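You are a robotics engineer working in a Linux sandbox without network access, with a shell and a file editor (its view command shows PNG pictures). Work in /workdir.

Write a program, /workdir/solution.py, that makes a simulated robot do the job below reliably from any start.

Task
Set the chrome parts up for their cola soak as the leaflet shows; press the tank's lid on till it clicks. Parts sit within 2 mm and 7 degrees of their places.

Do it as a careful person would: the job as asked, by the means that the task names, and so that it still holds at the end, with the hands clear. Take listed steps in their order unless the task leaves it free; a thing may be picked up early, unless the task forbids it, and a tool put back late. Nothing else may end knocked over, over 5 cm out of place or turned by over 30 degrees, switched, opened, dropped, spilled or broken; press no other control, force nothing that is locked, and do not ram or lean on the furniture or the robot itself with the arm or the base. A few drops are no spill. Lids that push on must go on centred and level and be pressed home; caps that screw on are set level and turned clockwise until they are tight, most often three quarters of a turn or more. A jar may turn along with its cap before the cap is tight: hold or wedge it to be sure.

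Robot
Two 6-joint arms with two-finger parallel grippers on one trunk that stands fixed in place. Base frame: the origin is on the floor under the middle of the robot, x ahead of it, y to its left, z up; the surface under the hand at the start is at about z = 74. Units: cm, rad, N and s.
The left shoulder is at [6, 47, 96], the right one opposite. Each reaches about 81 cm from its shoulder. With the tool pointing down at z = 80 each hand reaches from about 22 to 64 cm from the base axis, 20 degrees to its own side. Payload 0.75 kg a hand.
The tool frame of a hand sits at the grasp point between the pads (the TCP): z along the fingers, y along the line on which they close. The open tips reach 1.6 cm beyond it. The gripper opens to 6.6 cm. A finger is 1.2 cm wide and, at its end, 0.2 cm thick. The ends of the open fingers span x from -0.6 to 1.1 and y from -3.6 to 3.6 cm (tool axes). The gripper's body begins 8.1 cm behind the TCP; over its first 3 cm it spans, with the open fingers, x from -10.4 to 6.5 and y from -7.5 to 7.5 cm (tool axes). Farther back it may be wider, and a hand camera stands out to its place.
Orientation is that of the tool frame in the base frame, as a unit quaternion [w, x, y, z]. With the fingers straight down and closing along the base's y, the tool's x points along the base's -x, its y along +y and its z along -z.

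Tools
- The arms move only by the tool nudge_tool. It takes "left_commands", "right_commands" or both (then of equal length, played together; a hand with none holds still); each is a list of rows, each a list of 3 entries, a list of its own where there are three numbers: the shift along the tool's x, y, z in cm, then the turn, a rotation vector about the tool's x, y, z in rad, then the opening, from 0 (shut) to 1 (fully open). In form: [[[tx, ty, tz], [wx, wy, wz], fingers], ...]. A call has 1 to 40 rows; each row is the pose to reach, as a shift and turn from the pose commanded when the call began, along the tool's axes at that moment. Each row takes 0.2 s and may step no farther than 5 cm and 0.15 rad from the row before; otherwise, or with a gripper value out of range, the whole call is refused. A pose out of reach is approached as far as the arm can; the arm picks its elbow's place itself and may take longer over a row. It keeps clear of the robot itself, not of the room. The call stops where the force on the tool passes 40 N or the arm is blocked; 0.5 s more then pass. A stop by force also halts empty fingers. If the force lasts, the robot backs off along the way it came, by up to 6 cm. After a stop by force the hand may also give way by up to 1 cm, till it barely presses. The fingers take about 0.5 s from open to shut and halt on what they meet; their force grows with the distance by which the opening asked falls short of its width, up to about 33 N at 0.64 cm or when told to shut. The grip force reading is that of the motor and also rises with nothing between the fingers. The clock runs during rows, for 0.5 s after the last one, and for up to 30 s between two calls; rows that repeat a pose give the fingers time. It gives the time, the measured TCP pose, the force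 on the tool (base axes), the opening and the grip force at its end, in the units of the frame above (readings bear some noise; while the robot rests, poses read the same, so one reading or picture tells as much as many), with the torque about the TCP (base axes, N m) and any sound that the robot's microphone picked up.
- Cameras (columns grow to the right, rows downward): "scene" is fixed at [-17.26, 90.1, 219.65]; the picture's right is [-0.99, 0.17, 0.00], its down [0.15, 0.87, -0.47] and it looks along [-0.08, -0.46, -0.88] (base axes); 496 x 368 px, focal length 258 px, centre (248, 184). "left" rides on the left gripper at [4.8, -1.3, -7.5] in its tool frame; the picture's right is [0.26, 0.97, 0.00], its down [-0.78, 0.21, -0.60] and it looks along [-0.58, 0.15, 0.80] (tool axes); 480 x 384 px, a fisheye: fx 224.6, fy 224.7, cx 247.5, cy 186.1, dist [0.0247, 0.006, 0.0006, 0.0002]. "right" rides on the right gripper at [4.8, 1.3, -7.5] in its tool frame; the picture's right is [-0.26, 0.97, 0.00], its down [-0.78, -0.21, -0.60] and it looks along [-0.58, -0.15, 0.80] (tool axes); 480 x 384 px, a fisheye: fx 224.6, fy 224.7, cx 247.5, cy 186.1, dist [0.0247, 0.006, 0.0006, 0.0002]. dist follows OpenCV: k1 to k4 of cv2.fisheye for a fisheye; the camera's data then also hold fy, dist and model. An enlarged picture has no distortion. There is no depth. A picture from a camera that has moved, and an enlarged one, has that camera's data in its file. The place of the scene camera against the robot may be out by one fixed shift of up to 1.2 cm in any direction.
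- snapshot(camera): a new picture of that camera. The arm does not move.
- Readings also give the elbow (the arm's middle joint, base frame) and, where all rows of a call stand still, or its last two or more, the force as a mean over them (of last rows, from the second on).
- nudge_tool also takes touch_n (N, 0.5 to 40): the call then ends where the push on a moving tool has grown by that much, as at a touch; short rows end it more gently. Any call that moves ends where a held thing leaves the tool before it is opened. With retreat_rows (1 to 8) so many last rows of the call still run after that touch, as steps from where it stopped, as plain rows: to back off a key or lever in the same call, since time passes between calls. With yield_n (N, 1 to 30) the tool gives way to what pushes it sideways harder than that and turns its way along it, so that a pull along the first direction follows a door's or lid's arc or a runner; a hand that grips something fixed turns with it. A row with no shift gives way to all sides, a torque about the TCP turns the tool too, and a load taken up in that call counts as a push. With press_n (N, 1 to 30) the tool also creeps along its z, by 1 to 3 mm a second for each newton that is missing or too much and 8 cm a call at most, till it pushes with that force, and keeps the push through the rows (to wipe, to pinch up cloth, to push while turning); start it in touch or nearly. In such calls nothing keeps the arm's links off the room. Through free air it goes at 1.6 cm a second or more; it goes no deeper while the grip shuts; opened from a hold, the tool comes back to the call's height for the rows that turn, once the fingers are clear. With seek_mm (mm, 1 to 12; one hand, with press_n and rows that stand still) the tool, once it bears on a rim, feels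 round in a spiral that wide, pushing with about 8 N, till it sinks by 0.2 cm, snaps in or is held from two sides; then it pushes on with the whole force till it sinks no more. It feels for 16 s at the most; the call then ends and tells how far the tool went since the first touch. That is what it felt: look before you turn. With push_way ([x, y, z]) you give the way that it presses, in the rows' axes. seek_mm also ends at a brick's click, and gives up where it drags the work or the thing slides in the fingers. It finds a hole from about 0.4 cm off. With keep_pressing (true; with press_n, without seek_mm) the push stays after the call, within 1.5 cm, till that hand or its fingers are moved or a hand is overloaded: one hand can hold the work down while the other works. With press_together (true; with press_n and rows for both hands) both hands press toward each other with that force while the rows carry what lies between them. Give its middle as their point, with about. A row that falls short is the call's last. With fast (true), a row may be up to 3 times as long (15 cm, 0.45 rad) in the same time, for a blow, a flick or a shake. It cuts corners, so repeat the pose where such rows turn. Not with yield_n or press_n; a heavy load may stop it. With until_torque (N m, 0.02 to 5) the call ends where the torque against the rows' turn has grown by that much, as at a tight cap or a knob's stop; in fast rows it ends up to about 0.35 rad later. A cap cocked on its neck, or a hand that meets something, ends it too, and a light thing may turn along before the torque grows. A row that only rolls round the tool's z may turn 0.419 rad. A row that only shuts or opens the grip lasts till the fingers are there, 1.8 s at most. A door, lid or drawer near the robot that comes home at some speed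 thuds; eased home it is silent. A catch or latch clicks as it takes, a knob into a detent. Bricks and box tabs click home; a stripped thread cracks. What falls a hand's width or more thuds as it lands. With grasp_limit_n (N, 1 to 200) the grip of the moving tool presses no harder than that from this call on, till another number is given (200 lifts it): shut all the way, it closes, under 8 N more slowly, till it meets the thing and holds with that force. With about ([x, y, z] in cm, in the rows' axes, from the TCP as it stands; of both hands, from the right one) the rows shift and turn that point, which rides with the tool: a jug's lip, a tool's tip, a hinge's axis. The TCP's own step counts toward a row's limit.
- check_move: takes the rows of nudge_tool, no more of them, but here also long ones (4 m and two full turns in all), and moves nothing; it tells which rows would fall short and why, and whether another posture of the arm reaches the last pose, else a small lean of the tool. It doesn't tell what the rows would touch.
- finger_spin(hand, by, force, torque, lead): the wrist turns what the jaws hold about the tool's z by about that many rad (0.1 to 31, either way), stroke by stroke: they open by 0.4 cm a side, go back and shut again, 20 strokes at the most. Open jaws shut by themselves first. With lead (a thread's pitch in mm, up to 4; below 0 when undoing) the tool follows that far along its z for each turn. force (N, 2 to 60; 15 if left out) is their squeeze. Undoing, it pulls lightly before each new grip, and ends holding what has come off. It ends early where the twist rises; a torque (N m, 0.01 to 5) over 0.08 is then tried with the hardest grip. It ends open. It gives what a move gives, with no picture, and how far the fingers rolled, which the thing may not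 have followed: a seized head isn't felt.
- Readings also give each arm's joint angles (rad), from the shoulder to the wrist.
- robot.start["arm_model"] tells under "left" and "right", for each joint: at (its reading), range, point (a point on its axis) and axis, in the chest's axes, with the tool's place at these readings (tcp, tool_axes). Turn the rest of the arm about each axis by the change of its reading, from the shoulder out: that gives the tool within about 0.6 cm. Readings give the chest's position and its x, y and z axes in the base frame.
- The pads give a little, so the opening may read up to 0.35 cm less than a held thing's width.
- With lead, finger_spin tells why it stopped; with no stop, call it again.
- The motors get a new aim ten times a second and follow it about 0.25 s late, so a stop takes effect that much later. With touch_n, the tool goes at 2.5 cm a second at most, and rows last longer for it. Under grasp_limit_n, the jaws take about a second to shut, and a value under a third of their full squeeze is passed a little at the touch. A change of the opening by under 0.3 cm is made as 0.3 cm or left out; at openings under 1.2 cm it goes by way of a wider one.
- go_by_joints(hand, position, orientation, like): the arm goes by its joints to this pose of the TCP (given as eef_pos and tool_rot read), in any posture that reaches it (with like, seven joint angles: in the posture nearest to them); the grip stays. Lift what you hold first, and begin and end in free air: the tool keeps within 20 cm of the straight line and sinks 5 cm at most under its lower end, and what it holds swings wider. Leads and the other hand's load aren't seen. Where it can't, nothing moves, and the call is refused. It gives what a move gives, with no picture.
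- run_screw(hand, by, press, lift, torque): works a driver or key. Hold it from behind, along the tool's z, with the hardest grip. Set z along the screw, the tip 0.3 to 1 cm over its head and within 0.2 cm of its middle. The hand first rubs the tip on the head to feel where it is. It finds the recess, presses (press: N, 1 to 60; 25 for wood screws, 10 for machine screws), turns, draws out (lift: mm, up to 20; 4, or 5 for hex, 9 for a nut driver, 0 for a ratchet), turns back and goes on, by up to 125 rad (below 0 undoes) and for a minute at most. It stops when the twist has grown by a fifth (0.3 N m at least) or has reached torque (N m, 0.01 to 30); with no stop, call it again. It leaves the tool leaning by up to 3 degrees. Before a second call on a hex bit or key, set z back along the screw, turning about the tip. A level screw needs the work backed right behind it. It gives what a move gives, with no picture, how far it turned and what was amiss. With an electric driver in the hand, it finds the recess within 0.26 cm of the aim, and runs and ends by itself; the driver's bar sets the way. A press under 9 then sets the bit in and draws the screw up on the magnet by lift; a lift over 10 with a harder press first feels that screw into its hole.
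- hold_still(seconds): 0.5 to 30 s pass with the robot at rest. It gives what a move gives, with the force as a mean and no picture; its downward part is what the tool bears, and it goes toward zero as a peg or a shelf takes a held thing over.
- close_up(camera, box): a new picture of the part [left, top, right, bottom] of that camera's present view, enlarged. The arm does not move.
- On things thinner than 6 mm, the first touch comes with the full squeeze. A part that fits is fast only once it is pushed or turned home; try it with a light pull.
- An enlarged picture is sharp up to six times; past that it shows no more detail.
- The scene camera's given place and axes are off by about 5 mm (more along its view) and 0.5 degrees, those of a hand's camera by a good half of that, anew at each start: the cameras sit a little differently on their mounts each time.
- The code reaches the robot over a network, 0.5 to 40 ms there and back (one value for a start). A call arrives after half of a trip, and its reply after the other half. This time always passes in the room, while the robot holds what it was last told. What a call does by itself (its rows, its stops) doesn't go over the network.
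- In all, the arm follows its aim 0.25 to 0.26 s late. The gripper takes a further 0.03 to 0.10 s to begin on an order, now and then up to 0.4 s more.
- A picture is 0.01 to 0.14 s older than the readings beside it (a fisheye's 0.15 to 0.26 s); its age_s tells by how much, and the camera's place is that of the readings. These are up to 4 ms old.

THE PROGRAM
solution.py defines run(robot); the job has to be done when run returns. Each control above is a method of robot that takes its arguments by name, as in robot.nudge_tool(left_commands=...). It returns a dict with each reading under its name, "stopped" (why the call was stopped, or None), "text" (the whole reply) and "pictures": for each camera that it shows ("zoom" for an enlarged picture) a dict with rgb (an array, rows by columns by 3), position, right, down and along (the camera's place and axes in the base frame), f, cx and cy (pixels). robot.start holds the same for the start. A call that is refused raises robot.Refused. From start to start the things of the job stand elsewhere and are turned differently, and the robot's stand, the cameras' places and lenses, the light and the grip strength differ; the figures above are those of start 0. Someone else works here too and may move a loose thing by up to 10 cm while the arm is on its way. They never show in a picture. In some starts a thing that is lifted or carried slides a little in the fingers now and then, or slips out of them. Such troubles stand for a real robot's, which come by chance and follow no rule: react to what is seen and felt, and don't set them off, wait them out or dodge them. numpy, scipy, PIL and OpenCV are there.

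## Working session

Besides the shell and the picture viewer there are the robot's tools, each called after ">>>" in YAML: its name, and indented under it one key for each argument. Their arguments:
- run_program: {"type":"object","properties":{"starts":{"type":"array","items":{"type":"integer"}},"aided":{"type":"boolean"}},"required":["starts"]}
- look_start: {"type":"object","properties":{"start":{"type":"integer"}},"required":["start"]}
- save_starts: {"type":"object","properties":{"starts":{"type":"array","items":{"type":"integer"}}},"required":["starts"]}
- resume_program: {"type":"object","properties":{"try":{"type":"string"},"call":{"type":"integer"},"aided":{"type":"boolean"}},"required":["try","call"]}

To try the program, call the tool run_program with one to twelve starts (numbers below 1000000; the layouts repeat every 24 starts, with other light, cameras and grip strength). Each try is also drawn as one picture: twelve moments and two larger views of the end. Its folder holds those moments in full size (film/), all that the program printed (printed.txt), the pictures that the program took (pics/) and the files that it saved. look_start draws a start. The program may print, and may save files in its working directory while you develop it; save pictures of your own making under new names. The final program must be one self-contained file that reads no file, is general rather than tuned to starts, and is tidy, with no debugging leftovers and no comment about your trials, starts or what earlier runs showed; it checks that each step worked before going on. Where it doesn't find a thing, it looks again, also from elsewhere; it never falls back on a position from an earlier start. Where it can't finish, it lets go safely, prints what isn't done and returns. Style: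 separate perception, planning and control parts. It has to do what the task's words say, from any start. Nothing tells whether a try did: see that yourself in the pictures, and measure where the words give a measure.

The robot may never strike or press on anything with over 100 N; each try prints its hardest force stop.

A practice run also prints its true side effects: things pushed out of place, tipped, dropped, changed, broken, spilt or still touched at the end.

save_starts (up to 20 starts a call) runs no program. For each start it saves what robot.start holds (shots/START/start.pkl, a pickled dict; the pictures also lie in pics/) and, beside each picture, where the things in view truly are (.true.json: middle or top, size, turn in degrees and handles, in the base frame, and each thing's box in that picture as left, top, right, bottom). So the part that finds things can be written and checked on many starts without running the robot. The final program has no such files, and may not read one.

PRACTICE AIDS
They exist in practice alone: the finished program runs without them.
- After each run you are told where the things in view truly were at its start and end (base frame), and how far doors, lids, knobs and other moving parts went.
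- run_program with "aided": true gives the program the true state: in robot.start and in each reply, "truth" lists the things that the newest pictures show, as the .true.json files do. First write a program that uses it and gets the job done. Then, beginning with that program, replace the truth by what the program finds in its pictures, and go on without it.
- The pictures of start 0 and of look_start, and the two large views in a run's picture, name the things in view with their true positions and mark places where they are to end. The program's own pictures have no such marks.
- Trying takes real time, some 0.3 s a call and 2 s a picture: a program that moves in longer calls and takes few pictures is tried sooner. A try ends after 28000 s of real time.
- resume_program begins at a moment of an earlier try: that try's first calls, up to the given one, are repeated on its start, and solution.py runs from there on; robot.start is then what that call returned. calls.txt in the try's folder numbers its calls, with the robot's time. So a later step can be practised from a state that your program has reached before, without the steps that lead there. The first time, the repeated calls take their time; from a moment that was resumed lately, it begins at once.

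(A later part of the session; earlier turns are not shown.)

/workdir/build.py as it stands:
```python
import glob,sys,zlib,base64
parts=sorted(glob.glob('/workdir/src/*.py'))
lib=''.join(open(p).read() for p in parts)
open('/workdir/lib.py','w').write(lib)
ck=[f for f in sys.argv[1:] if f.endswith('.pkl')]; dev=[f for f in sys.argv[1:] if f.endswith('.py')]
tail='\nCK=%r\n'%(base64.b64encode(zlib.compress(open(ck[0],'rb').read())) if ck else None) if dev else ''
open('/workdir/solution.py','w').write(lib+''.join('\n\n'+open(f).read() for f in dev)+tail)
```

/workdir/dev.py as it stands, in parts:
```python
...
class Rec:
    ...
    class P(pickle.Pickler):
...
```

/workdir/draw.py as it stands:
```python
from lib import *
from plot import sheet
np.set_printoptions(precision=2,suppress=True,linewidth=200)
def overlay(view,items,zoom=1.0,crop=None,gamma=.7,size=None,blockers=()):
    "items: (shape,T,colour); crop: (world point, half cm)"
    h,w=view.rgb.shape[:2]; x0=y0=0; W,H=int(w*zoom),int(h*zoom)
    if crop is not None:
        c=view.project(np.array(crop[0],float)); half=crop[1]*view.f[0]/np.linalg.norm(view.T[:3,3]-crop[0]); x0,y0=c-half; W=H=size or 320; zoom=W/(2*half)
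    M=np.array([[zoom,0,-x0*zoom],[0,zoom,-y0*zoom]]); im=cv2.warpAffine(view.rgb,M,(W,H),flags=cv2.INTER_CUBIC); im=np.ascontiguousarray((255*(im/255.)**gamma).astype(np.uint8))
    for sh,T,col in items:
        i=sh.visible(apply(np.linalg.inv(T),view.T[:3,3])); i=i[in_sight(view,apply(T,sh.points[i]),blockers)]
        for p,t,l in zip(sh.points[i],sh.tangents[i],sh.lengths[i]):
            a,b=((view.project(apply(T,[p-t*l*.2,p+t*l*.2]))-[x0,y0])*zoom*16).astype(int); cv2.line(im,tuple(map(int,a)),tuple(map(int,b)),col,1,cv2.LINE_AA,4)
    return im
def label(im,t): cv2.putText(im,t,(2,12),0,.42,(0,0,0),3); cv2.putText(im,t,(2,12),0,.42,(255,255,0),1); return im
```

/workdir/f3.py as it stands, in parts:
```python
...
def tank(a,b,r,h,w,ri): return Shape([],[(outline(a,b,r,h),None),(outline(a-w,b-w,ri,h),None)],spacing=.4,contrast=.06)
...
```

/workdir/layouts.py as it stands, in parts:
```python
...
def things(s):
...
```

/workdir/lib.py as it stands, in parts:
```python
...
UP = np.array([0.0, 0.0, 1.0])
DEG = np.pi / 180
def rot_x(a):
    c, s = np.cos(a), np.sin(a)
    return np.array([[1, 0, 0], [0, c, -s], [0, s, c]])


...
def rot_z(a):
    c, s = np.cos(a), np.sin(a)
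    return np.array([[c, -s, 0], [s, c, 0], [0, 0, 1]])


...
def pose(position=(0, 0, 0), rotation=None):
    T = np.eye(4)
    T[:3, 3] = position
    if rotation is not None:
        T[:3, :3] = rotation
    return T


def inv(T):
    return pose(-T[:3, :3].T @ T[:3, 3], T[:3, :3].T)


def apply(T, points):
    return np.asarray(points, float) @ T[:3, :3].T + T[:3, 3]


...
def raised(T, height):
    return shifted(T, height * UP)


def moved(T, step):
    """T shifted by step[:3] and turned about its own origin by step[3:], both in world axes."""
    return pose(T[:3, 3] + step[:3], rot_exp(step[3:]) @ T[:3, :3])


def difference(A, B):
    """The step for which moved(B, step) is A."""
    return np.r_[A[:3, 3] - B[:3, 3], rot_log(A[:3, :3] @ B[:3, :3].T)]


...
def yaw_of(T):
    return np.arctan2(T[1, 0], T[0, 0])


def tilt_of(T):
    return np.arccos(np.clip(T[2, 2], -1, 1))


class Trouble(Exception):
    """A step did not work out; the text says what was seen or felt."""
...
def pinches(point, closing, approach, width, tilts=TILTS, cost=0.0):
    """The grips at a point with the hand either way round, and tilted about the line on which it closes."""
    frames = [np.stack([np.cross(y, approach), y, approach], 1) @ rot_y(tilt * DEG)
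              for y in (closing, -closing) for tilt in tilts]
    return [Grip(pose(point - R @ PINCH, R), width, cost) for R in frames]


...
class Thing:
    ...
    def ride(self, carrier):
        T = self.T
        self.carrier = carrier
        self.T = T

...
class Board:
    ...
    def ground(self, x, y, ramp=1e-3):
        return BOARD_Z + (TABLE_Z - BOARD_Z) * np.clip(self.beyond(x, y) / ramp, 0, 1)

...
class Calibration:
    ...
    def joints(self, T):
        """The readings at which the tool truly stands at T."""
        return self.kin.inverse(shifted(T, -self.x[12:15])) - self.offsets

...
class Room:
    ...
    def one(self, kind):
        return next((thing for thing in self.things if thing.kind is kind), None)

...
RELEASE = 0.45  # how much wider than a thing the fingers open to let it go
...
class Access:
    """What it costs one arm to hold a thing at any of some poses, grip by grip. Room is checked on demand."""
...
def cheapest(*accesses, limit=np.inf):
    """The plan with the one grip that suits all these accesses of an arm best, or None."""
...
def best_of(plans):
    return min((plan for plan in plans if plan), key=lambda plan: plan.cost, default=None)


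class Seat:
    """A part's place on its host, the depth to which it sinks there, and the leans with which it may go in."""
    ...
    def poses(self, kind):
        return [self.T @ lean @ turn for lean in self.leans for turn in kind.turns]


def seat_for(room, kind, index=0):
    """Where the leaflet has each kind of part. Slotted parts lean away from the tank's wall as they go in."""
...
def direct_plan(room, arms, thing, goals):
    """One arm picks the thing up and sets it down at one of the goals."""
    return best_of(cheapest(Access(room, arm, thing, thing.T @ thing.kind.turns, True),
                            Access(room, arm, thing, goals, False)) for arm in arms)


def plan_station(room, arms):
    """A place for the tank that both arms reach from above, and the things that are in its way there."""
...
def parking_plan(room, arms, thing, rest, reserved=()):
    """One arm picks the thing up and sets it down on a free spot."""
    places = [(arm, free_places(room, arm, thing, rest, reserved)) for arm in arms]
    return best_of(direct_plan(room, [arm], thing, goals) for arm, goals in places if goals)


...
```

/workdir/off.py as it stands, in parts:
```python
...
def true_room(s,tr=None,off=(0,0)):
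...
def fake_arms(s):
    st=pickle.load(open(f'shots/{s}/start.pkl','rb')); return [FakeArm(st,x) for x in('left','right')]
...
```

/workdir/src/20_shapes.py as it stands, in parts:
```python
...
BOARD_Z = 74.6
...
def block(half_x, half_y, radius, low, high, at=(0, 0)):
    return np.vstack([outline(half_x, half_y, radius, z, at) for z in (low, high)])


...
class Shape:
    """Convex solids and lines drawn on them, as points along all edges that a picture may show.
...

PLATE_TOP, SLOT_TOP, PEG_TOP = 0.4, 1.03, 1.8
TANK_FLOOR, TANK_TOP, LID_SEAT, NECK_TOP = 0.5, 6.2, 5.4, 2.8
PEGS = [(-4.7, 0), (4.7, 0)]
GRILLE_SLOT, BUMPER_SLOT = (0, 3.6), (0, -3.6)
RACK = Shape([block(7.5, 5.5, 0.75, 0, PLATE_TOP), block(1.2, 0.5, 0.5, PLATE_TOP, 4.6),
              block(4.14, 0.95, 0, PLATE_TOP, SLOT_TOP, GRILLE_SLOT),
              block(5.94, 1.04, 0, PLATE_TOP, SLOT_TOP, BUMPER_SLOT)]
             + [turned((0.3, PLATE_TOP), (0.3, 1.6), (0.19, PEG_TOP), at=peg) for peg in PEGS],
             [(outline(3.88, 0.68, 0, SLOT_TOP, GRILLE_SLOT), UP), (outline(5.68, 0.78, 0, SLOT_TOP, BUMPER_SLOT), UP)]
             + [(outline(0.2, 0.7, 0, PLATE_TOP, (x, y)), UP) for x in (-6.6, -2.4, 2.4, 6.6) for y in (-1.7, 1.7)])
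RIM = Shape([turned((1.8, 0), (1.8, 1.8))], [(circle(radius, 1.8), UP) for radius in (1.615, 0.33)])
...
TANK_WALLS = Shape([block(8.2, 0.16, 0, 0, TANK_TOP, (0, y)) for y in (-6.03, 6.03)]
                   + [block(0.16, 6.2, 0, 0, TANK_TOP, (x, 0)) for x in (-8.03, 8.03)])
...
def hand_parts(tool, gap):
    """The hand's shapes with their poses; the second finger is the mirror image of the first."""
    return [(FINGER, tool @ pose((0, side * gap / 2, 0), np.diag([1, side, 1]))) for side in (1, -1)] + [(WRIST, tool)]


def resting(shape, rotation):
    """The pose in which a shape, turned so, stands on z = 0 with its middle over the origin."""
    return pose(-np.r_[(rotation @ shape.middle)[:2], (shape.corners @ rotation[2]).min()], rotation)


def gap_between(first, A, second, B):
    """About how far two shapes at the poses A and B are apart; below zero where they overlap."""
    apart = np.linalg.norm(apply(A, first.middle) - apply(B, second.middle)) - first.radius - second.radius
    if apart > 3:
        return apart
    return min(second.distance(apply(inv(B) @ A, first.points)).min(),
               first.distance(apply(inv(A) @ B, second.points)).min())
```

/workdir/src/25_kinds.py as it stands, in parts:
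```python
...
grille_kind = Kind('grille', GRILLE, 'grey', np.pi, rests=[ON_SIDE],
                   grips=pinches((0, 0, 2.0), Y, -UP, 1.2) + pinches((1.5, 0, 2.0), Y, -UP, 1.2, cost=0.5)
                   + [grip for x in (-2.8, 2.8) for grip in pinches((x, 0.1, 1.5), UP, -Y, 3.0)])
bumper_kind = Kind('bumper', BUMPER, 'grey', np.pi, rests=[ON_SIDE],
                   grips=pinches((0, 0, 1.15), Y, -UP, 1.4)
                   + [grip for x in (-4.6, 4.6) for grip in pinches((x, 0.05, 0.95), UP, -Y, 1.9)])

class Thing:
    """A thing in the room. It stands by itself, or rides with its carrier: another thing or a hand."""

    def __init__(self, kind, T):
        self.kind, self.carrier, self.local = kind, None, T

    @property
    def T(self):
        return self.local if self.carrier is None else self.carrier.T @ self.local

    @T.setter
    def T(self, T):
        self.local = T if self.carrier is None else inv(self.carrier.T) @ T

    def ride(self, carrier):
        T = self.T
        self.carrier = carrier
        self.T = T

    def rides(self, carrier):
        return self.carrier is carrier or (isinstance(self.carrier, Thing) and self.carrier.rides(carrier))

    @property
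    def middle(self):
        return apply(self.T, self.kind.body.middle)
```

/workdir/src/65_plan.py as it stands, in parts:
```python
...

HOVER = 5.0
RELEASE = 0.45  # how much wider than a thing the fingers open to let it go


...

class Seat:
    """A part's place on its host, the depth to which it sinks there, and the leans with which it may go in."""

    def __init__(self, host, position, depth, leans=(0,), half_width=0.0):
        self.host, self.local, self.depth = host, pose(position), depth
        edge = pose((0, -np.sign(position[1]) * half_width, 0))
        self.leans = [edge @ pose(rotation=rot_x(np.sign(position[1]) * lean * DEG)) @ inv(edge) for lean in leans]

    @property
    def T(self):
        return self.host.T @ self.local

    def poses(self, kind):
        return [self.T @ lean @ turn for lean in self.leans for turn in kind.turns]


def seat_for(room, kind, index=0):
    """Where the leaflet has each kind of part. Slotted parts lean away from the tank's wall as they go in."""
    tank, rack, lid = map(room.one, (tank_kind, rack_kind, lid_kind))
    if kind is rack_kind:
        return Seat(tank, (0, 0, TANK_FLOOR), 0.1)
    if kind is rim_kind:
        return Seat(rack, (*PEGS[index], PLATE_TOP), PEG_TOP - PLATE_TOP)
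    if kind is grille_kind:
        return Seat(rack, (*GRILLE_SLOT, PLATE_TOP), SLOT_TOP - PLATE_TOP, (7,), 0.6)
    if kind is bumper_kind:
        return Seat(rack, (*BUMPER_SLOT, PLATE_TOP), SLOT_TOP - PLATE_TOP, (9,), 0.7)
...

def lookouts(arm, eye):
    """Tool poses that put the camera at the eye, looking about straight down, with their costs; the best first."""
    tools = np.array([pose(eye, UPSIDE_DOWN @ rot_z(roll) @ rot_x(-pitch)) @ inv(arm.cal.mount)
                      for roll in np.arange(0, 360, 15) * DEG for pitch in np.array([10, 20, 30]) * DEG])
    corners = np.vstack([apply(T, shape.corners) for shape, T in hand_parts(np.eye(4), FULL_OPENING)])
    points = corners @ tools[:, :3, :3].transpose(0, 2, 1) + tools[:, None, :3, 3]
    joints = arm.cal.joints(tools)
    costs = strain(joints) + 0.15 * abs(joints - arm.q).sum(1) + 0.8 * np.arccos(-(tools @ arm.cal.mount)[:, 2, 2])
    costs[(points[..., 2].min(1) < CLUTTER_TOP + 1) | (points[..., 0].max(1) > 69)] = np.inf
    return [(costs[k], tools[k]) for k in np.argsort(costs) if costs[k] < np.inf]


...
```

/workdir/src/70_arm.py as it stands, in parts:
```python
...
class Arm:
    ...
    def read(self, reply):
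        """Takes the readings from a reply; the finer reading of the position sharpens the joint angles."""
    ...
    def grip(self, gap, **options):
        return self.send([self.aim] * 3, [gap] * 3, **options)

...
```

```bash
cd /workdir && python3 - <<'E'
from layouts import things
for s in range(24):
    T={t['name'].split()[-1]:t for t in things(s) if 'size' in t}
    f,st=T['funnel'],T.get('stand')
    print(s,'funnel',f['centre'],f['foot_top_z'],f['tilt'],'stand',st and (st['centre'],st['foot_top_z']))
print(things(9)); 
E
```

```text
0 funnel [45.9, -10.6, 77.1] [74.6, 79.7] 0 stand ([45.3, -20.5, 75.6], [74.6, 76.6])
1 funnel [45.3, -25.5, 77.3] [74.8, 79.9] 0 stand ([45.3, -25.5, 75.6], [74.6, 76.6])
2 funnel [35.1, -4.9, 76.5] [74.0, 79.1] 0 stand ([45.3, -25.5, 75.6], [74.6, 76.6])
3 funnel [37.9, 9.8, 77.1] [74.6, 79.7] 0 stand ([45.3, -20.5, 75.6], [74.6, 76.6])
4 funnel [36.6, -16.3, 76.5] [74.0, 79.1] 0 stand ([45.3, -20.5, 75.6], [74.6, 76.6])
5 funnel [35.4, -28.8, 75.6] [71.0, 80.1] 63 stand ([45.3, -25.5, 75.6], [74.6, 76.6])
6 funnel [37.1, -23.7, 76.5] [74.0, 79.1] 0 stand ([45.3, -20.5, 75.6], [74.6, 76.6])
7 funnel [38.3, 0.4, 77.1] [74.6, 79.7] 0 stand ([45.3, -20.5, 75.6], [74.6, 76.6])
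8 funnel [36.8, -24.9, 76.5] [74.0, 79.1] 0 stand ([45.3, -25.5, 75.6], [74.6, 76.6])
9 funnel [38.6, 6.9, 77.1] [74.6, 79.7] 0 stand ([45.3, -15.5, 75.6], [74.6, 76.6])
10 funnel [44.8, -0.3, 77.1] [74.6, 79.7] 0 stand ([45.3, -20.5, 75.6], [74.6, 76.6])
11 funnel [38.2, -18.6, 77.1] [74.6, 79.7] 0 stand ([45.3, -15.5, 75.6], [74.6, 76.6])
12 funnel [35.4, -10.7, 75.6] [71.5, 79.7] 63 stand ([45.3, -30.5, 75.6], [74.6, 76.6])
13 funnel [37.0, -29.3, 76.5] [74.0, 79.1] 0 stand ([45.3, -25.5, 75.6], [74.6, 76.6])
14 funnel [37.0, -19.2, 76.5] [74.0, 79.1] 0 stand ([45.3, -25.5, 75.6], [74.6, 76.6])
15 funnel [38.8, -2.9, 77.1] [74.6, 79.7] 0 stand ([45.3, -15.5, 75.6], [74.6, 76.6])
16 funnel [33.9, -11.9, 76.5] [74.0, 79.1] 0 stand ([45.3, -30.5, 75.6], [74.6, 76.6])
17 funnel [28.5, -5.9, 76.5] [74.0, 79.1] 0 stand ([45.3, -25.5, 75.6], [74.6, 76.6])
18 funnel [30.2, 6.9, 76.5] [74.0, 79.1] 0 stand ([45.3, -15.5, 75.6], [74.6, 76.6])
19 funnel [33.0, 16.3, 76.5] [74.0, 79.1] 0 stand ([45.3, -15.5, 75.6], [74.6, 76.6])
20 funnel [32.2, -12.2, 76.5] [74.0, 79.1] 0 stand ([45.3, -25.5, 75.6], [74.6, 76.6])
21 funnel [34.8, -13.8, 76.5] [74.0, 79.1] 0 stand ([45.3, -25.5, 75.6], [74.6, 76.6])
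22 funnel [35.4, -11.0, 75.6] [71.5, 79.7] 63 stand ([45.3, -15.5, 75.6], [74.6, 76.6])
23 funnel [36.2, -29.0, 76.5] [74.0, 79.1] 0 stand ([45.3, -30.5, 75.6], [74.6, 76.6])
[{'name': 'yellow soak rack', 'centre': [60.8, 25.1, 76.9], 'size': [15.0, 11.0, 4.6], 'yaw': -115.0, 'tilt': 0, 'foot_top_z': [74.6, 79.2], 'box': [182, 165, 270, 234]}, {'name': 'large chrome rim', 'centre': [52.4, 41.7, 75.5], 'size': [3.6, 3.4, 1.8], 'yaw': -89.0, 'tilt': 0, 'foot_top_z': [74.6, 76.4], 'box': [309, 182, 319, 202]}, {'name': 'large chrome rim', 'centre': [29.5, 13.4, 74.9], 'size': [3.6, 3.4, 1.8], 'yaw': 142.0, 'tilt': 0, 'foot_top_z': [74.0, 75.8], 'box': [188, 1, 219, 30]}, {'name': 'large chrome grille', 'centre': [42.1, -2.9, 76.1], 'size': [7.6, 1.2, 3.0], 'yaw': 172.0, 'tilt': 0, 'foot_top_z': [74.6, 77.6], 'box': [75, 54, 101, 107]}, {'name': 'long chrome bumper', 'centre': [34.7, -15.2, 74.7], 'size': [11.2, 1.4, 2.7], 'yaw': -107.0, 'tilt': 90, 'foot_top_z': [74.0, 75.4], 'box': [2, -9, 84, 75]}, {'name': 'small red funnel', 'centre': [38.6, 6.9, 77.1], 'size': [5.4, 5.4, 5.1], 'yaw': 81.0, 'tilt': 0, 'foot_top_z': [74.6, 79.7], 'box': [113, 46, 161, 94]}, {'name': 'blue tank lid', 'centre': [59.0, -15.4, 76.0], 'size': [17.1, 13.1, 2.8], 'yaw': -108.0, 'tilt': 0, 'foot_top_z': [74.6, 77.4], 'box': [14, 98, 70, 147]}, {'name': 'wooden funnel stand', 'centre': [45.3, -15.5, 75.6], 'size': [4.8, 4.6, 2.0], 'yaw': -90.0, 'tilt': 0, 'foot_top_z': [74.6, 76.6], 'box': [20, 71, 54, 109]}, {'name': 'shipping label', 'centre': [45.5, -38.0, 81.5], 'size': [7.6, 11.4, 0.0], 'yaw': -90.0, 'tilt': 0, 'foot_top_z': [81.4, 81.6]}, {'name': 'glass soak tank', 'centre': [57.8, 6.0, 77.7], 'size': [16.4, 12.4, 6.2], 'yaw': -90.0, 'tilt': 0, 'foot_top_z': [74.6, 80.8], 'box': [88, 149,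 178, 223]}, {'name': 'label feeder', 'centre': [48.1, -38.0, 77.7], 'size': [12.0, 11.8, 7.5], 'yaw': -90.0, 'tilt': 0, 'foot_top_z': [74.0, 81.5], 'box': [-14, 85, 4, 126]}, {'name': 'green project board', 'centre': [64.8, 6.0, 74.3], 'size': [72.0, 54.0, 0.6], 'yaw': -90.0, 'tilt': 0, 'foot_top_z': [74.0, 74.6], 'box': [-14, -10, 351, 281]}]
```

View /workdir/runs/018_start0/film.png

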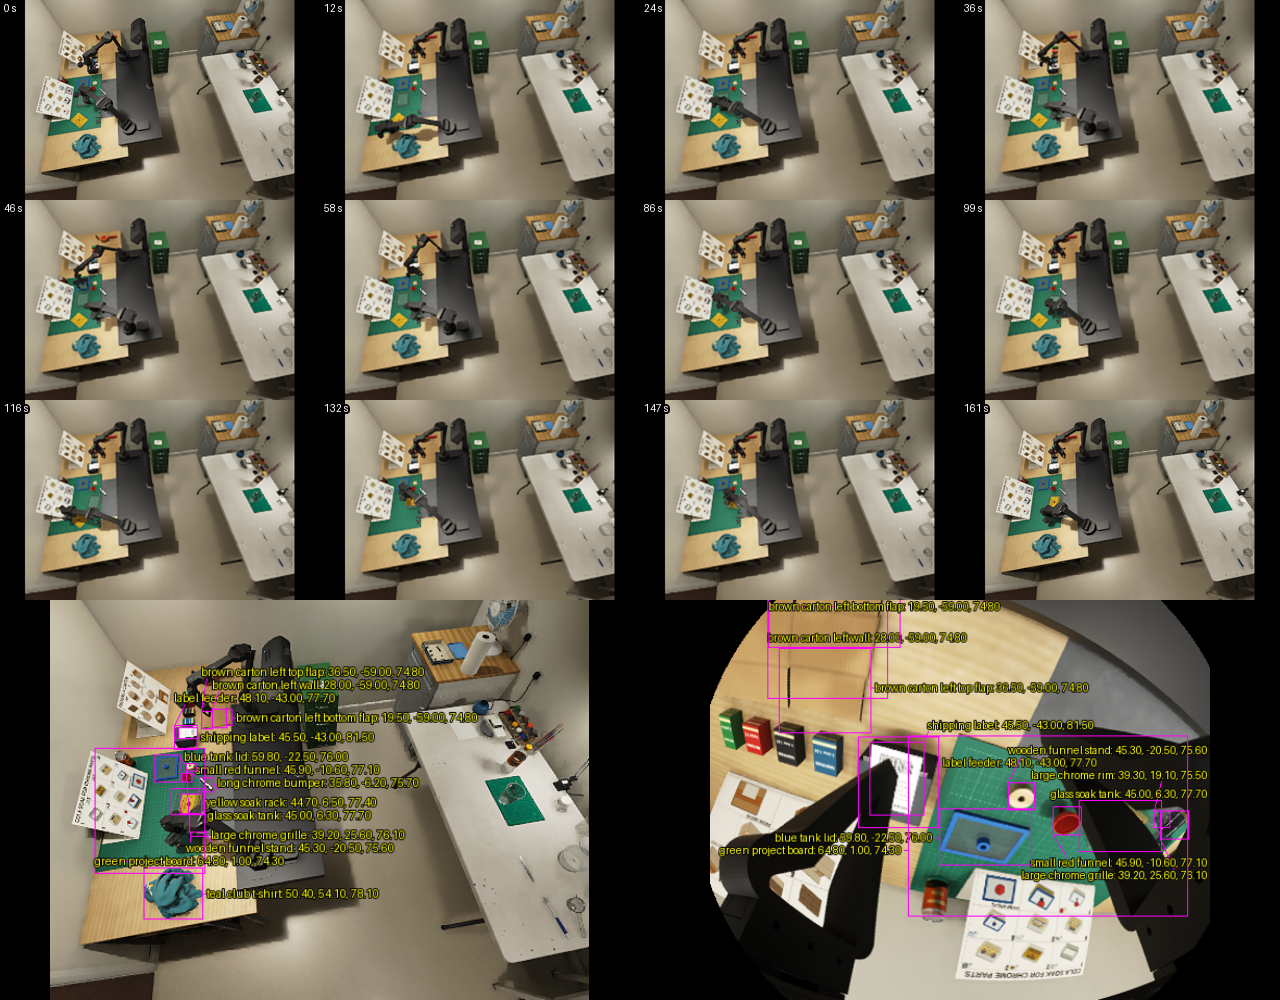

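```bash
cd /workdir && cat > p1.py <<'E'
from off import *
import sys
def sim(s,verbose=False):
    room=true_room(s); arms=fake_arms(s); tank=room.one(tank_kind); out=[]; t0=time.time()
    if tank.T[0,1]<0: tank.T=tank.T@pose(rotation=rot_z(np.pi))
    station,blocking=plan_station(room,arms); out.append('st(%.0f,%.0f,%.0f)'%(*station[:2,3],yaw_of(station)/DEG+90))
    for t in blocking:
        up=tilt_of(t.T)<.5
        plan=parking_plan(room,arms,t,np.eye(3) if up else t.kind.rests[1],[(TANK_WALLS,station)])
        out.append('park %s %s'%(t.kind.name[:3],plan and '%s%.1f'%(plan.arm.side[0],plan.cost)))
        if plan: t.T=plan.poses[1]
    plan=best_of(cheapest(Access(room,a,tank,[tank.T],True),Access(room,a,tank,[station],False)) for a in arms)
    out.append('drag %s |'%(plan and '%s%.1f'%(plan.arm.side[0],plan.cost))); tank.T=station
    for k,i in [(rack_kind,0),(rim_kind,0),(rim_kind,1),(grille_kind,0),(bumper_kind,0),(lid_kind,0),(funnel_kind,0)]:
        seat=seat_for(room,k,i); c=[(direct_plan(room,arms,t,seat.poses(k)),t) for t in room.things if t.kind is k and t.carrier is None]
        plan,t=min(c,key=lambda o:o[0].cost if o[0] else 99)
        out.append('%s %s'%(k.name[:3],plan and '%s%.1f/%.2f'%(plan.arm.side[0],plan.cost,plan.arm.cal.joints(plan.poses[1]@plan.grip.T)[2]))); t.ride(seat.host); t.T=seat.T
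    print(s,*out,'%.0fs'%(time.time()-t0),flush=True)
for s in map(int,sys.argv[1:]) if sys.argv[1:] else range(24): sim(s)
E
python3 p1.py
```

```text
0 st(45,6,-12) drag l0.8 | rac l1.0/0.83 rim l0.5/1.10 rim l0.5/1.05 gri l0.3/1.01 bum None lid r1.8/0.95 fun r0.9/0.91 1s
1 st(45,4,0) park gri r0.2 drag r0.6 | rac l0.6/1.24 rim l0.5/1.01 rim l0.6/0.91 gri l0.3/0.93 bum None lid r1.4/0.85 fun r0.5/1.04 1s
2 st(47,-6,12) drag r0.6 | rac None rim None rim None gri l4.4/0.79 bum None lid r0.5/0.93 fun r0.2/1.08 2s
3 st(45,-6,12) park gri r0.2 park bum r0.2 drag l0.7 | rac None rim None rim None gri r0.3/1.01 bum None lid r0.6/1.26 fun r0.6/1.46 1s
4 st(45,-4,-12) park bum r0.2 drag l0.8 | rac l1.1/0.80 rim None rim None gri l4.5/0.76 bum None lid r0.4/0.97 fun r0.2/1.11 2s
5 st(45,6,-12) park gri l0.2 drag r0.6 | rac l0.8/1.32 rim l0.5/1.10 rim l0.5/1.05 gri l0.3/1.01 bum None lid r1.8/0.95 fun r1.2/1.09 1s
6 st(45,8,-12) park rim l0.2 drag l0.8 | rac l0.3/1.25 rim l0.5/0.97 rim l0.5/1.16 gri l0.3/1.03 bum None lid r2.4/0.78 fun r0.9/0.98 2s
7 st(45,6,-12) park fun r0.2 drag l0.8 | rac l0.3/1.16 rim l0.5/1.10 rim l2.0/1.16 gri l0.3/1.01 bum None lid r1.5/0.95 fun l0.2/1.19 1s
8 st(47,-6,12) park gri r0.2 drag r0.6 | rac l1.0/0.97 rim None rim None gri r0.4/0.94 bum None lid r0.6/1.06 fun r0.2/1.08 1s
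9 st(45,6,-12) park gri r0.2 park fun l0.2 drag l0.5 | rac l2.6/1.22 rim l0.5/1.10 rim l0.5/1.05 gri l0.3/1.01 bum None lid r1.5/0.93 fun l0.2/1.19 1s
10 st(45,6,0) park rac None park fun r0.3 drag l0.8 | rac l0.2/1.09 rim l0.5/1.02 rim l0.5/1.04 gri l0.4/1.18 bum None lid r1.6/0.95 fun r0.9/0.91 2s
11 st(47,6,-12) park rim r0.2 drag l0.5 | rac l0.6/0.88 rim l0.5/0.93 rim None gri l0.5/0.94 bum None lid r2.3/0.80 fun r0.9/1.00 1s
12 st(47,-6,12) park bum l0.2 drag r0.3 | rac l1.3/0.97 rim r2.3/1.00 rim None gri l4.4/0.79 bum None lid r0.5/0.94 fun r1.5/1.00 1s
13 st(45,-6,12) park rim r0.2 park gri r0.2 drag r0.6 | rac l1.0/0.94 rim r0.5/1.05 rim None gri r0.3/1.01 bum None lid r0.4/1.05 fun r0.2/1.19 1s
14 st(45,-6,12) park gri l0.3 park bum r0.2 drag r0.6 | rac l0.7/0.94 rim r1.1/1.08 rim None gri l1.9/0.79 bum None lid r0.4/1.07 fun r0.2/1.19 1s
15 st(45,6,-12) park gri l0.2 park fun r0.2 drag l0.5 | rac l0.2/1.06 rim l0.5/1.10 rim l0.6/1.05 gri l0.3/1.01 bum None lid r1.7/0.95 fun l0.2/1.19 1s
16 st(45,-6,12) park rim r0.2 drag r0.3 | rac None rim r0.5/1.05 rim None gri l2.0/0.79 bum None lid r0.4/1.07 fun r0.2/1.19 2s
17 st(45,-6,12) park bum l0.2 drag r0.6 | rac l1.3/0.94 rim None rim None gri l2.2/0.79 bum None lid r0.4/1.05 fun r0.2/1.19 1s
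18 st(45,4,0) park rim r0.2 drag l0.5 | rac l1.8/0.77 rim l0.5/1.01 rim r2.0/0.74 gri l1.5/1.16 bum None lid r1.4/0.85 fun l0.2/1.12 2s
19 st(45,6,-12) park rim l0.2 drag l0.5 | rac l2.6/1.37 rim l0.5/1.10 rim l0.5/1.05 gri r2.2/0.79 bum None lid r1.5/0.95 fun l0.2/1.19 2s
20 st(45,-6,12) park rim r0.2 drag r0.6 | rac l0.8/0.94 rim r0.5/1.05 rim None gri l2.3/0.79 bum None lid r0.4/1.05 fun r0.2/1.19 1s
21 st(45,-6,12) park rac None drag r0.6 | rac None rim None rim None gri l1.9/0.79 bum None lid r0.4/1.05 fun r0.2/1.19 1s
22 st(45,6,-12) park bum l0.2 drag l0.5 | rac l0.2/1.16 rim l0.5/1.10 rim l0.5/1.05 gri l0.3/1.01 bum None lid r1.7/0.95 fun r1.4/1.09 2s
23 st(45,-8,12) park rim r0.2 park gri r0.2 drag r0.3 | rac r0.9/1.40 rim r0.5/1.01 rim None gri r0.3/1.12 bum None lid r0.3/1.05 fun r0.2/1.15 2s
```

```bash
cd /workdir && cat > p2.py <<'E'
from off import *
rackT=pose((0,0,TANK_FLOOR))
others=dict(tank=(TANK_WALLS,np.eye(4)),rack=(RACK,rackT),rim0=(RIM,rackT@pose((-4.7,0,.4))),rim1=(RIM,rackT@pose((4.7,0,.4))))
class H: T=rackT
def show(name,slot,hw,grips,leans):
  for x,z,w in grips:
    for lean in leans:
        T=Seat(H,(*slot,PLATE_TOP),.63,(lean,),hw).poses(bumper_kind)[0]; row=[]
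        for g in pinches((x,0,z),Y,-UP,w,(-20,-10,0,10,20))[:5]:
            parts=hand_parts(T@g.T,w+RELEASE)
            gs={k:min(gap_between(s,P,*o) for s,P in parts) for k,o in others.items()}; row.append('%5.2f/%5.2f'%(gs['tank'],min(gs['rack'],gs['rim0'],gs['rim1'])))
        print(name,x,z,lean,*row)
show('b',BUMPER_SLOT,.7,[(0,1.3,1.34),(2.7,2.0,1.38),(4.3,1.3,1.34)],(0,3,6,9))
show('g',GRILLE_SLOT,.6,[(0,2.0,1.16),(0,2.5,1.16),(2,2.5,1.16)],(0,3,6))
E
python3 p2.py
```

```text
b 0 1.3 0 -0.58/ 0.12 -0.36/ 0.18 -0.20/ 0.27 -0.31/ 0.18 -0.68/ 0.12
b 0 1.3 3 -0.40/ 0.11 -0.16/ 0.17 -0.11/ 0.25 -0.16/ 0.17 -0.44/ 0.11
b 0 1.3 6 -0.13/ 0.10  0.09/ 0.15  0.20/ 0.24  0.06/ 0.15 -0.18/ 0.10
b 0 1.3 9  0.17/-0.01  0.35/-0.03  0.44/-0.01  0.32/-0.03  0.09/-0.01
b 2.7 2.0 0 -0.37/ 0.61 -0.26/ 0.77 -0.19/ 0.85 -0.30/ 0.75 -0.37/ 0.59
b 2.7 2.0 3 -0.10/ 0.49  0.03/ 0.53  0.12/ 0.76 -0.01/ 0.71 -0.17/ 0.55
b 2.7 2.0 6  0.18/ 0.27  0.28/ 0.38  0.41/ 0.65  0.25/ 0.66  0.08/ 0.50
b 2.7 2.0 9  0.40/ 0.01  0.57/ 0.20  0.65/ 0.51  0.55/ 0.56  0.37/ 0.45
b 4.3 1.3 0 -0.52/ 0.12 -0.35/ 0.19 -0.20/ 0.27 -0.33/ 0.19 -0.64/ 0.12
b 4.3 1.3 3 -0.37/ 0.11 -0.17/ 0.18 -0.11/ 0.25 -0.17/ 0.18 -0.62/ 0.11
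b 4.3 1.3 6 -0.11/ 0.10  0.09/ 0.15  0.20/ 0.17  0.06/ 0.15 -0.71/ 0.10
b 4.3 1.3 9  0.15/ 0.04  0.35/ 0.08  0.44/ 0.07  0.11/ 0.04 -0.77/ 0.02
g 0 2.0 0 -0.28/ 0.73 -0.18/ 0.82 -0.09/ 0.93 -0.20/ 0.82 -0.28/ 0.73
g 0 2.0 3 -0.03/ 0.72  0.11/ 0.74  0.23/ 0.76  0.08/ 0.76 -0.11/ 0.72
g 0 2.0 6  0.22/ 0.55  0.39/ 0.55  0.50/ 0.57  0.36/ 0.52  0.19/ 0.52
g 0 2.5 0 -0.13/ 1.11  0.00/ 1.11  0.09/ 1.06 -0.02/ 1.03 -0.18/ 1.09
g 0 2.5 3  0.16/ 0.85  0.28/ 0.86  0.39/ 0.80  0.24/ 0.94  0.08/ 0.93
g 0 2.5 6  0.40/ 0.72  0.57/ 0.63  0.60/ 0.71  0.53/ 0.69  0.37/ 0.69
g 2 2.5 0 -0.13/ 0.83  0.00/ 1.01  0.09/ 1.04 -0.03/ 1.16 -0.19/ 1.09
g 2 2.5 3  0.16/ 0.63  0.28/ 0.75  0.39/ 0.80  0.24/ 0.94  0.08/ 1.05
g 2 2.5 6  0.40/ 0.52  0.57/ 0.51  0.60/ 0.71  0.53/ 0.84  0.37/ 0.97
```

```bash
cd /workdir && python3 - <<'E'
def sub(f,a,b):
    s=open(f).read(); assert s.count(a)==1,(f,a,s.count(a)); open(f,'w').write(s.replace(a,b))
f='src/65_plan.py'
s=open(f).read()
a=s.index('class Seat:'); b=s.index('def lookouts(')
new='''def direct_plan(room, arms, thing, goals, extra=0.0):
    """One arm picks the thing up and sets it down at one of the goals."""
    return best_of(cheapest(Access(room, arm, thing, thing.T @ thing.kind.turns, True),
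                            Access(room, arm, thing, goals, False, extra=extra)) for arm in arms)


def seating_costs(room, arm, thing, stations):
    """By grip and station: about what it costs an arm to seat a thing when the tank stands there."""
    goals = np.array([seat.poses(seat.host_in_tank)[::1 if thing.kind.period else 2]
                      for seat in SEATS if seat.kind is thing.kind])
    access = Access(room, arm, thing, (stations[:, None, None] @ goals).reshape(-1, 4, 4), False)
    steep = access.tools[..., 2, 2] < -np.cos((50 if thing.kind.colour in ('red', 'blue') else 23) * DEG)
    return np.where(steep, access.costs, np.inf).reshape(-1, len(stations), *goals.shape[:2]).min(3).mean(2)


def station_costs(room, arms, stations):
    """For each station, about what it costs to draw the tank there and to bring the loose parts to it."""
    tank, total = room.one(tank_kind), 0
    for thing in room.things:
        if thing.kind.grips and thing.seat is None:
            picks = [Access(room, arm, thing, thing.T @ thing.kind.turns, True).costs.min(1)[:, None] for arm in arms]
            places = [Access(room, arm, tank, stations, False).costs if thing is tank
                      else seating_costs(room, arm, thing, stations) for arm in arms]
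            direct = np.add(picks, places).min((0, 1))
            total += (direct + 1) * (abs(stations - tank.T).max((1, 2)) > 0) if thing is tank else np.minimum(
                direct, np.min(places, (0, 1)) + DETOUR).clip(0, 15)
    return total


def plan_station(room, arms):
    """A place for the tank well within the arms' reach, and the things that are in its way there."""
    tank, footprint = room.one(tank_kind), Shape([block(8.2, 6.2, 0.8, -0.6, TANK_TOP)], spacing=1)
    stations = np.array([tank.T] + [pose((room.board.near + x, y, BOARD_Z), rot_z((yaw - 90) * DEG))
                                    for x in np.arange(6.8, 12, 1.6) for y in range(-14, 15, 2) for yaw in (-12, 0, 12)])
    others = [thing for thing in room.things if thing is not tank and not thing.rides(tank)]
    best = (np.inf, None, [])
    for cost, station in sorted(zip(station_costs(room, arms, stations), stations), key=lambda option: option[0]):
        if cost >= best[0]:
            break
        way = [moved(tank.T, difference(station, tank.T) * s) for s in (1, 0.25, 0.5, 0.75)]
        blocking = [thing for thing in others if any(gap_between(footprint, T, thing.kind.body, thing.T) < margin
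                                                     for T, margin in zip(way, (1.6, 0.8, 0.8, 0.8)))]
        cost += sum(0.8 if thing.kind.colour == 'grey' else 2 if thing.kind.grips else np.inf for thing in blocking)
        best = min(best, (cost, station, blocking), key=lambda option: option[0])
    if best[1] is None:
        raise Trouble('there is no room for the tank within reach')
    return best[1:]


def free_places(room, thing, rest, reserved):
    """Poses at which a thing can rest on level ground with room all round, and what speaks against each."""
    board, body, cell = room.board, thing.kind.body, 0.25
    corner = np.array([20, board.right - 1])
    free = np.zeros((int((board.near + 13) / cell), int((board.left - board.right + 2) / cell)), np.uint8)
    free[1:-1, 1:-1] = 1
    for shape, T in [(other.kind.body, other.T) for other in room.things if other is not thing] + reserved:
        cells = np.round((apply(T, shape.corners)[:, :2] - corner) / cell).astype(np.int32)
        cv2.fillConvexPoly(free, cv2.convexHull(cells[:, ::-1].copy()), 0)
    places = np.array([pose((x, y, board.ground(x, y)), rot_z(yaw)) @ resting(body, rest)
                       for x in np.arange(27, 60, 2.0) for y in np.arange(board.right + 5, board.left - 4, 2.5)
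                       for yaw in np.arange(0, 6.28, 30 * DEG)[:1 if rest[2, 2] > 0.9 and not thing.kind.period else None]])
    points = np.vstack([body.points[::4], body.face_points[::8]])
    x, y = np.moveaxis(points @ places[:, :2, :3].transpose(0, 2, 1) + places[:, None, :2, 3], 2, 0)
    space = ndimage.map_coordinates(ndimage.distance_transform_edt(free) * cell,
                                    [(x - corner[0]) / cell, (y - corner[1]) / cell], order=0).min(1)
    beyond = board.beyond(x, y)
    good = (space > 1.2) & ((beyond.min(1) > 0.8) | (beyond.max(1) < -0.4)) & (x.min(1) > 22.5)
    costs = np.linalg.norm(places[:, :3, 3] - thing.middle, axis=1) / 40 + np.maximum(4 - space, 0) / 2
    return places[good], (costs + 0.4 * (beyond.max(1) > 0))[good]


def parking_plan(room, arms, thing, station, rest=np.eye(3)):
    """One arm moves a thing out of the tank's way, to a spot from which it is easily brought to its seat."""
    tank = room.one(tank_kind)
    reserved = [(TANK_WALLS, moved(tank.T, difference(station, tank.T) * s)) for s in (0.5, 1)]
    places, costs = free_places(room, thing, rest, reserved + [(thing.kind.body, thing.T)] * (rest[2, 2] > 2))
    if not len(places):
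        return None
    turns = thing.kind.turns[::1 if thing.kind.period else 3]
    places, costs = (places[:, None] @ turns).reshape(-1, 4, 4), np.repeat(costs, len(turns))
    onward = np.min([(Access(room, arm, thing, places, True).costs
                      + seating_costs(room, arm, thing, station[None])).min(0) for arm in arms], 0)
    costs = costs + np.minimum(onward, 12)
    return direct_plan(room, arms, thing, places, costs)


'''
open(f,'w').write(s[:a]+new+s[b:])
sub(f,"HOVER = 5.0\n","HOVER = 5.0\nDETOUR = 1.8  # what it costs to set a thing down on the way, for the other arm to take it on\n")
f='src/25_kinds.py'
sub(f,'''pinches((0, 0, 2.0), Y, -UP, 1.2) + pinches((1.5, 0, 2.0), Y, -UP, 1.2, cost=0.5)''','''pinches((0, 0, 2.3), Y, -UP, 1.2)''')
sub(f,'''grips=pinches((0, 0, 1.15), Y, -UP, 1.4)''','''grips=[grip for x in (-2.7, 2.7) for grip in pinches((x, 0, 1.95), Y, -UP, 1.4)]''')
sub(f,'''class Thing:''','''class Seat:
    """A part's place on its host, and how deep it sinks in there.

    A part in a slot goes in leaning about its inner edge, which keeps the fingers off the tank's wall."""

    def __init__(self, name, kind, host_kind, position, depth, lean=0, half_width=0.0):
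        self.name, self.kind, self.host_kind, self.local, self.depth = name, kind, host_kind, pose(position), depth
        self.host_in_tank = raised(np.eye(4), {rack_kind: TANK_FLOOR, lid_kind: LID_SEAT}.get(host_kind, 0))
        edge = pose((0, -np.sign(position[1]) * half_width, 0))
        self.lean = edge @ pose(rotation=rot_x(np.sign(position[1]) * lean * DEG)) @ inv(edge)

    def poses(self, host):
        return host @ self.local @ self.lean @ self.kind.turns


SEATS = [Seat('the rack into the tank', rack_kind, tank_kind, (0, 0, TANK_FLOOR), 0.1),
         Seat('a rim onto the left peg', rim_kind, rack_kind, (*PEGS[0], PLATE_TOP), PEG_TOP - PLATE_TOP),
         Seat('a rim onto the right peg', rim_kind, rack_kind, (*PEGS[1], PLATE_TOP), PEG_TOP - PLATE_TOP),
         Seat('the grille into the short slot', grille_kind, rack_kind, (*GRILLE_SLOT, PLATE_TOP), SLOT_DEPTH, 5, 0.6),
         Seat('the bumper into the long slot', bumper_kind, rack_kind, (*BUMPER_SLOT, PLATE_TOP), SLOT_DEPTH, 6, 0.7),
         Seat('the lid onto the tank', lid_kind, tank_kind, (0, 0, LID_SEAT), TANK_TOP - LID_SEAT),
         Seat("the funnel into the lid's neck", funnel_kind, lid_kind, (0, 0, NECK_TOP - SPOUT), SPOUT)]
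STAND_SEAT = Seat('the funnel into its stand', funnel_kind, stand_kind, (0, 0, 2.0 - SPOUT), SPOUT)


class Thing:''')
sub(f,"self.kind, self.carrier, self.local = kind, None, T","self.kind, self.carrier, self.local = kind, None, T\n        self.seat = self.width = None")
sub('src/20_shapes.py',"PLATE_TOP, SLOT_TOP, PEG_TOP = 0.4, 1.03, 1.8\n","PLATE_TOP, SLOT_TOP, PEG_TOP = 0.4, 1.03, 1.8\nSLOT_DEPTH, SPOUT = SLOT_TOP - PLATE_TOP, 1.8\n")
E
sed -i 's/ + \[(thing.kind.body, thing.T)\] \* (rest\[2, 2\] > 2))/)/' src/65_plan.py
cat > p1.py <<'E'
from off import *
import sys
def sim(s):
    room=true_room(s); arms=fake_arms(s); tank=room.one(tank_kind); out=[]; t0=time.time(); P=lambda p:p and '%s%.1f'%(p.arm.side[0],p.cost)
    if tank.T[0,1]<0: tank.T=tank.T@pose(rotation=rot_z(np.pi))
    station,blocking=plan_station(room,arms); out.append('st(%.0f,%.0f,%.0f)'%(*station[:2,3],yaw_of(station)/DEG+90))
    for t in blocking:
        plan=parking_plan(room,arms,t,station)
        out.append('park %s %s'%(t.kind.name[:3],P(plan)))
        if plan: t.T=plan.poses[1]
    plan=best_of(cheapest(Access(room,a,tank,[tank.T],True),Access(room,a,tank,[station],False)) for a in arms)
    out.append('drag %s |'%P(plan)); tank.T=station
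    for seat in SEATS:
        k=seat.kind; host=room.one(seat.host_kind)
        for _ in range(3):
            L=[t for t in room.things if t.kind is k and t.seat is None]
            plan,t=min([(direct_plan(room,arms,t,seat.poses(host.T)),t) for t in L],key=lambda o:o[0].cost if o[0] else 99)
            if plan and plan.cost<3: break
            p2,t2=min([(parking_plan(room,arms,t,station),t) for t in L],key=lambda o:o[0].cost if o[0] else 99)
            if not p2 or (plan and p2.cost+1>plan.cost): break
            out.append('>%s(%.0f,%.0f)'%(P(p2),*p2.poses[1][:2,3])); t2.T=p2.poses[1]
        out.append('%s %s'%(k.name[:3],plan and '%s/%.2f'%(P(plan),plan.arm.cal.joints(plan.poses[1]@plan.grip.T)[2]))); t.ride(host); t.local=seat.local; t.seat=seat
    print(s,*out,'%.0fs'%(time.time()-t0),flush=True)
for s in map(int,sys.argv[1:]) if sys.argv[1:] else range(24): sim(s)
E
python3 build.py; python3 p1.py
```

```text
0 st(45,6,-12) drag l0.8 | rac l1.0/0.83 rim l0.5/1.10 rim l0.5/1.05 gri l0.3/0.95 bum l0.7/1.13 lid r1.8/0.95 fun r0.9/0.91 4s
1 st(45,4,-12) drag r0.6 | rac l0.6/1.16 rim l0.5/0.98 rim l0.5/0.92 gri l0.8/0.95 bum r1.2/0.94 lid r1.4/0.83 fun r0.5/1.02 3s
2 st(45,6,0) park rim l0.8 park bum l0.9 drag r0.6 | >l2.2(59,22) rac l1.1/0.92 rim l0.5/1.02 rim l0.5/1.04 gri l0.3/1.01 bum l0.4/1.15 lid r2.5/0.90 fun l0.2/1.22 5s
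3 st(48,2,-12) park gri r1.8 drag l0.8 | >l1.4(59,20) rac l2.4/1.02 rim l1.3/0.79 rim l2.7/0.68 gri r2.4/0.68 bum r1.3/0.88 lid r2.0/0.97 fun l0.3/1.02 5s
4 st(45,2,12) park bum r0.9 drag l0.8 | rac l0.3/1.06 rim l0.6/0.89 rim l0.9/0.90 gri l0.8/0.79 bum l0.4/0.97 lid r1.0/1.01 fun r0.5/0.94 4s
5 st(45,2,0) park gri l0.9 drag r0.6 | rac l0.8/1.27 rim l0.7/0.87 rim l0.9/0.87 gri l0.8/0.91 bum r1.1/0.82 lid r1.5/1.00 fun r1.1/1.18 4s
6 st(45,2,0) park rim l0.8 park bum r1.1 drag l0.8 | rac l0.3/1.01 rim l0.7/0.87 rim l0.9/0.87 gri l0.8/0.91 bum r1.1/0.82 lid r1.5/1.00 fun r0.5/0.95 5s
7 st(45,6,-12) park fun l0.9 drag l0.8 | rac l0.3/1.16 rim l0.5/1.10 rim l2.0/1.16 gri l0.3/0.95 bum r1.8/0.78 lid r1.5/0.95 fun l0.2/1.19 4s
8 st(45,2,12) park rac l1.3 park gri l1.1 drag r0.6 | rac l0.2/1.06 rim l0.6/0.89 rim l1.2/0.90 gri l0.7/1.00 bum r1.3/0.91 lid r1.0/1.01 fun r0.5/0.94 6s
9 st(49,8,12) drag l0.5 | rac l2.6/0.99 rim l0.5/0.97 rim l0.8/0.97 gri l1.3/1.03 bum None lid r3.5/0.68 fun l0.2/1.04 6s
10 st(45,2,12) park rac l1.1 park fun l1.1 drag l0.8 | rac l0.2/1.06 rim l0.6/0.89 rim l1.1/0.90 gri l0.8/1.00 bum r1.4/0.91 lid r0.9/0.98 fun l0.3/1.00 7s
11 st(46,4,0) park rim l1.3 drag l0.5 | rac l0.6/0.87 rim l0.6/0.91 rim l0.9/0.90 gri l1.0/0.93 bum r1.9/0.76 lid r2.0/0.86 fun r0.6/0.97 4s
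12 st(45,2,0) park rac l2.2 park gri l0.6 park bum l0.9 drag r0.3 | rac l0.6/1.15 rim l0.7/0.87 rim l0.9/0.87 gri l0.8/0.91 bum l0.4/0.95 lid r1.2/1.00 fun r1.6/1.08 6s
13 st(46,2,-12) park rim l1.1 drag r0.6 | rac l0.6/0.96 rim l0.9/0.92 rim l1.7/0.69 gri r2.7/0.76 bum l1.0/0.94 lid r1.4/0.93 fun r0.5/1.05 4s
14 st(45,0,-12) park gri l1.2 park bum r0.8 drag r0.6 | rac l0.6/0.94 rim l0.9/0.89 rim l2.1/0.64 gri r0.9/0.86 bum r0.7/1.00 lid r0.8/0.91 fun r0.3/1.06 6s
15 st(49,12,0) drag l0.5 | rac l0.2/1.11 rim l0.5/1.15 rim l0.6/1.09 gri l1.2/1.13 bum l2.8/1.44 >r4.0(53,-5) >r3.6(53,-5) >r3.6(53,-5) lid None fun l0.2/1.23 5s
16 st(45,-10,0) park rim r1.1 drag r0.3 | >l13.1(59,12) >l12.6(57,12) >l12.4(57,12) rac None rim r0.5/1.09 >l1.2(33,8) rim r0.5/1.10 >l0.8(39,8) gri r1.5/1.40 bum r0.4/1.33 lid r0.4/1.29 fun r0.2/1.25 7s
17 st(48,6,-12) drag r0.6 | rac l0.5/0.97 rim l0.6/0.90 rim l0.7/0.85 gri l2.1/0.94 bum None lid r2.6/0.77 fun l0.2/1.06 6s
18 st(45,0,0) park rim r1.2 drag l0.5 | rac l2.4/0.94 rim l0.9/0.99 rim r0.9/0.99 gri r1.3/0.77 bum l0.8/0.97 lid r0.9/1.11 fun l0.3/1.07 4s
19 st(45,6,-12) park rim l0.6 drag l0.5 | rac l2.6/1.37 rim l0.5/1.10 rim l0.5/1.05 >r2.3(31,-8) gri l0.7/1.06 bum l0.6/1.16 lid r1.5/0.95 fun l0.2/1.19 6s
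20 st(45,4,12) park rim l1.2 park gri l1.0 drag r0.6 | rac l0.2/1.17 rim l0.5/1.02 rim l0.8/1.03 gri l0.3/0.93 bum l0.4/1.05 lid r1.4/0.87 fun r0.5/1.02 5s
21 st(45,4,-12) park rac r1.9 park gri l0.6 drag r0.6 | rac l0.2/1.06 rim l0.5/0.98 rim l0.5/0.92 gri l0.7/0.81 bum r1.2/0.94 lid r1.4/0.86 fun r0.5/1.02 4s
22 st(45,6,0) park bum l1.0 drag l0.5 | rac l0.2/1.22 rim l0.5/1.02 rim l0.5/1.04 gri l0.3/1.00 bum l0.4/1.15 lid r2.3/0.97 fun r1.4/1.09 4s
23 st(45,-10,-12) park rim r1.1 park gri r1.0 drag r0.3 | rac r1.1/1.64 rim r0.5/1.13 >l1.2(41,5) rim r1.1/1.11 gri r0.3/1.25 bum r0.4/1.34 lid r0.3/1.16 fun r0.2/1.24 5s
```

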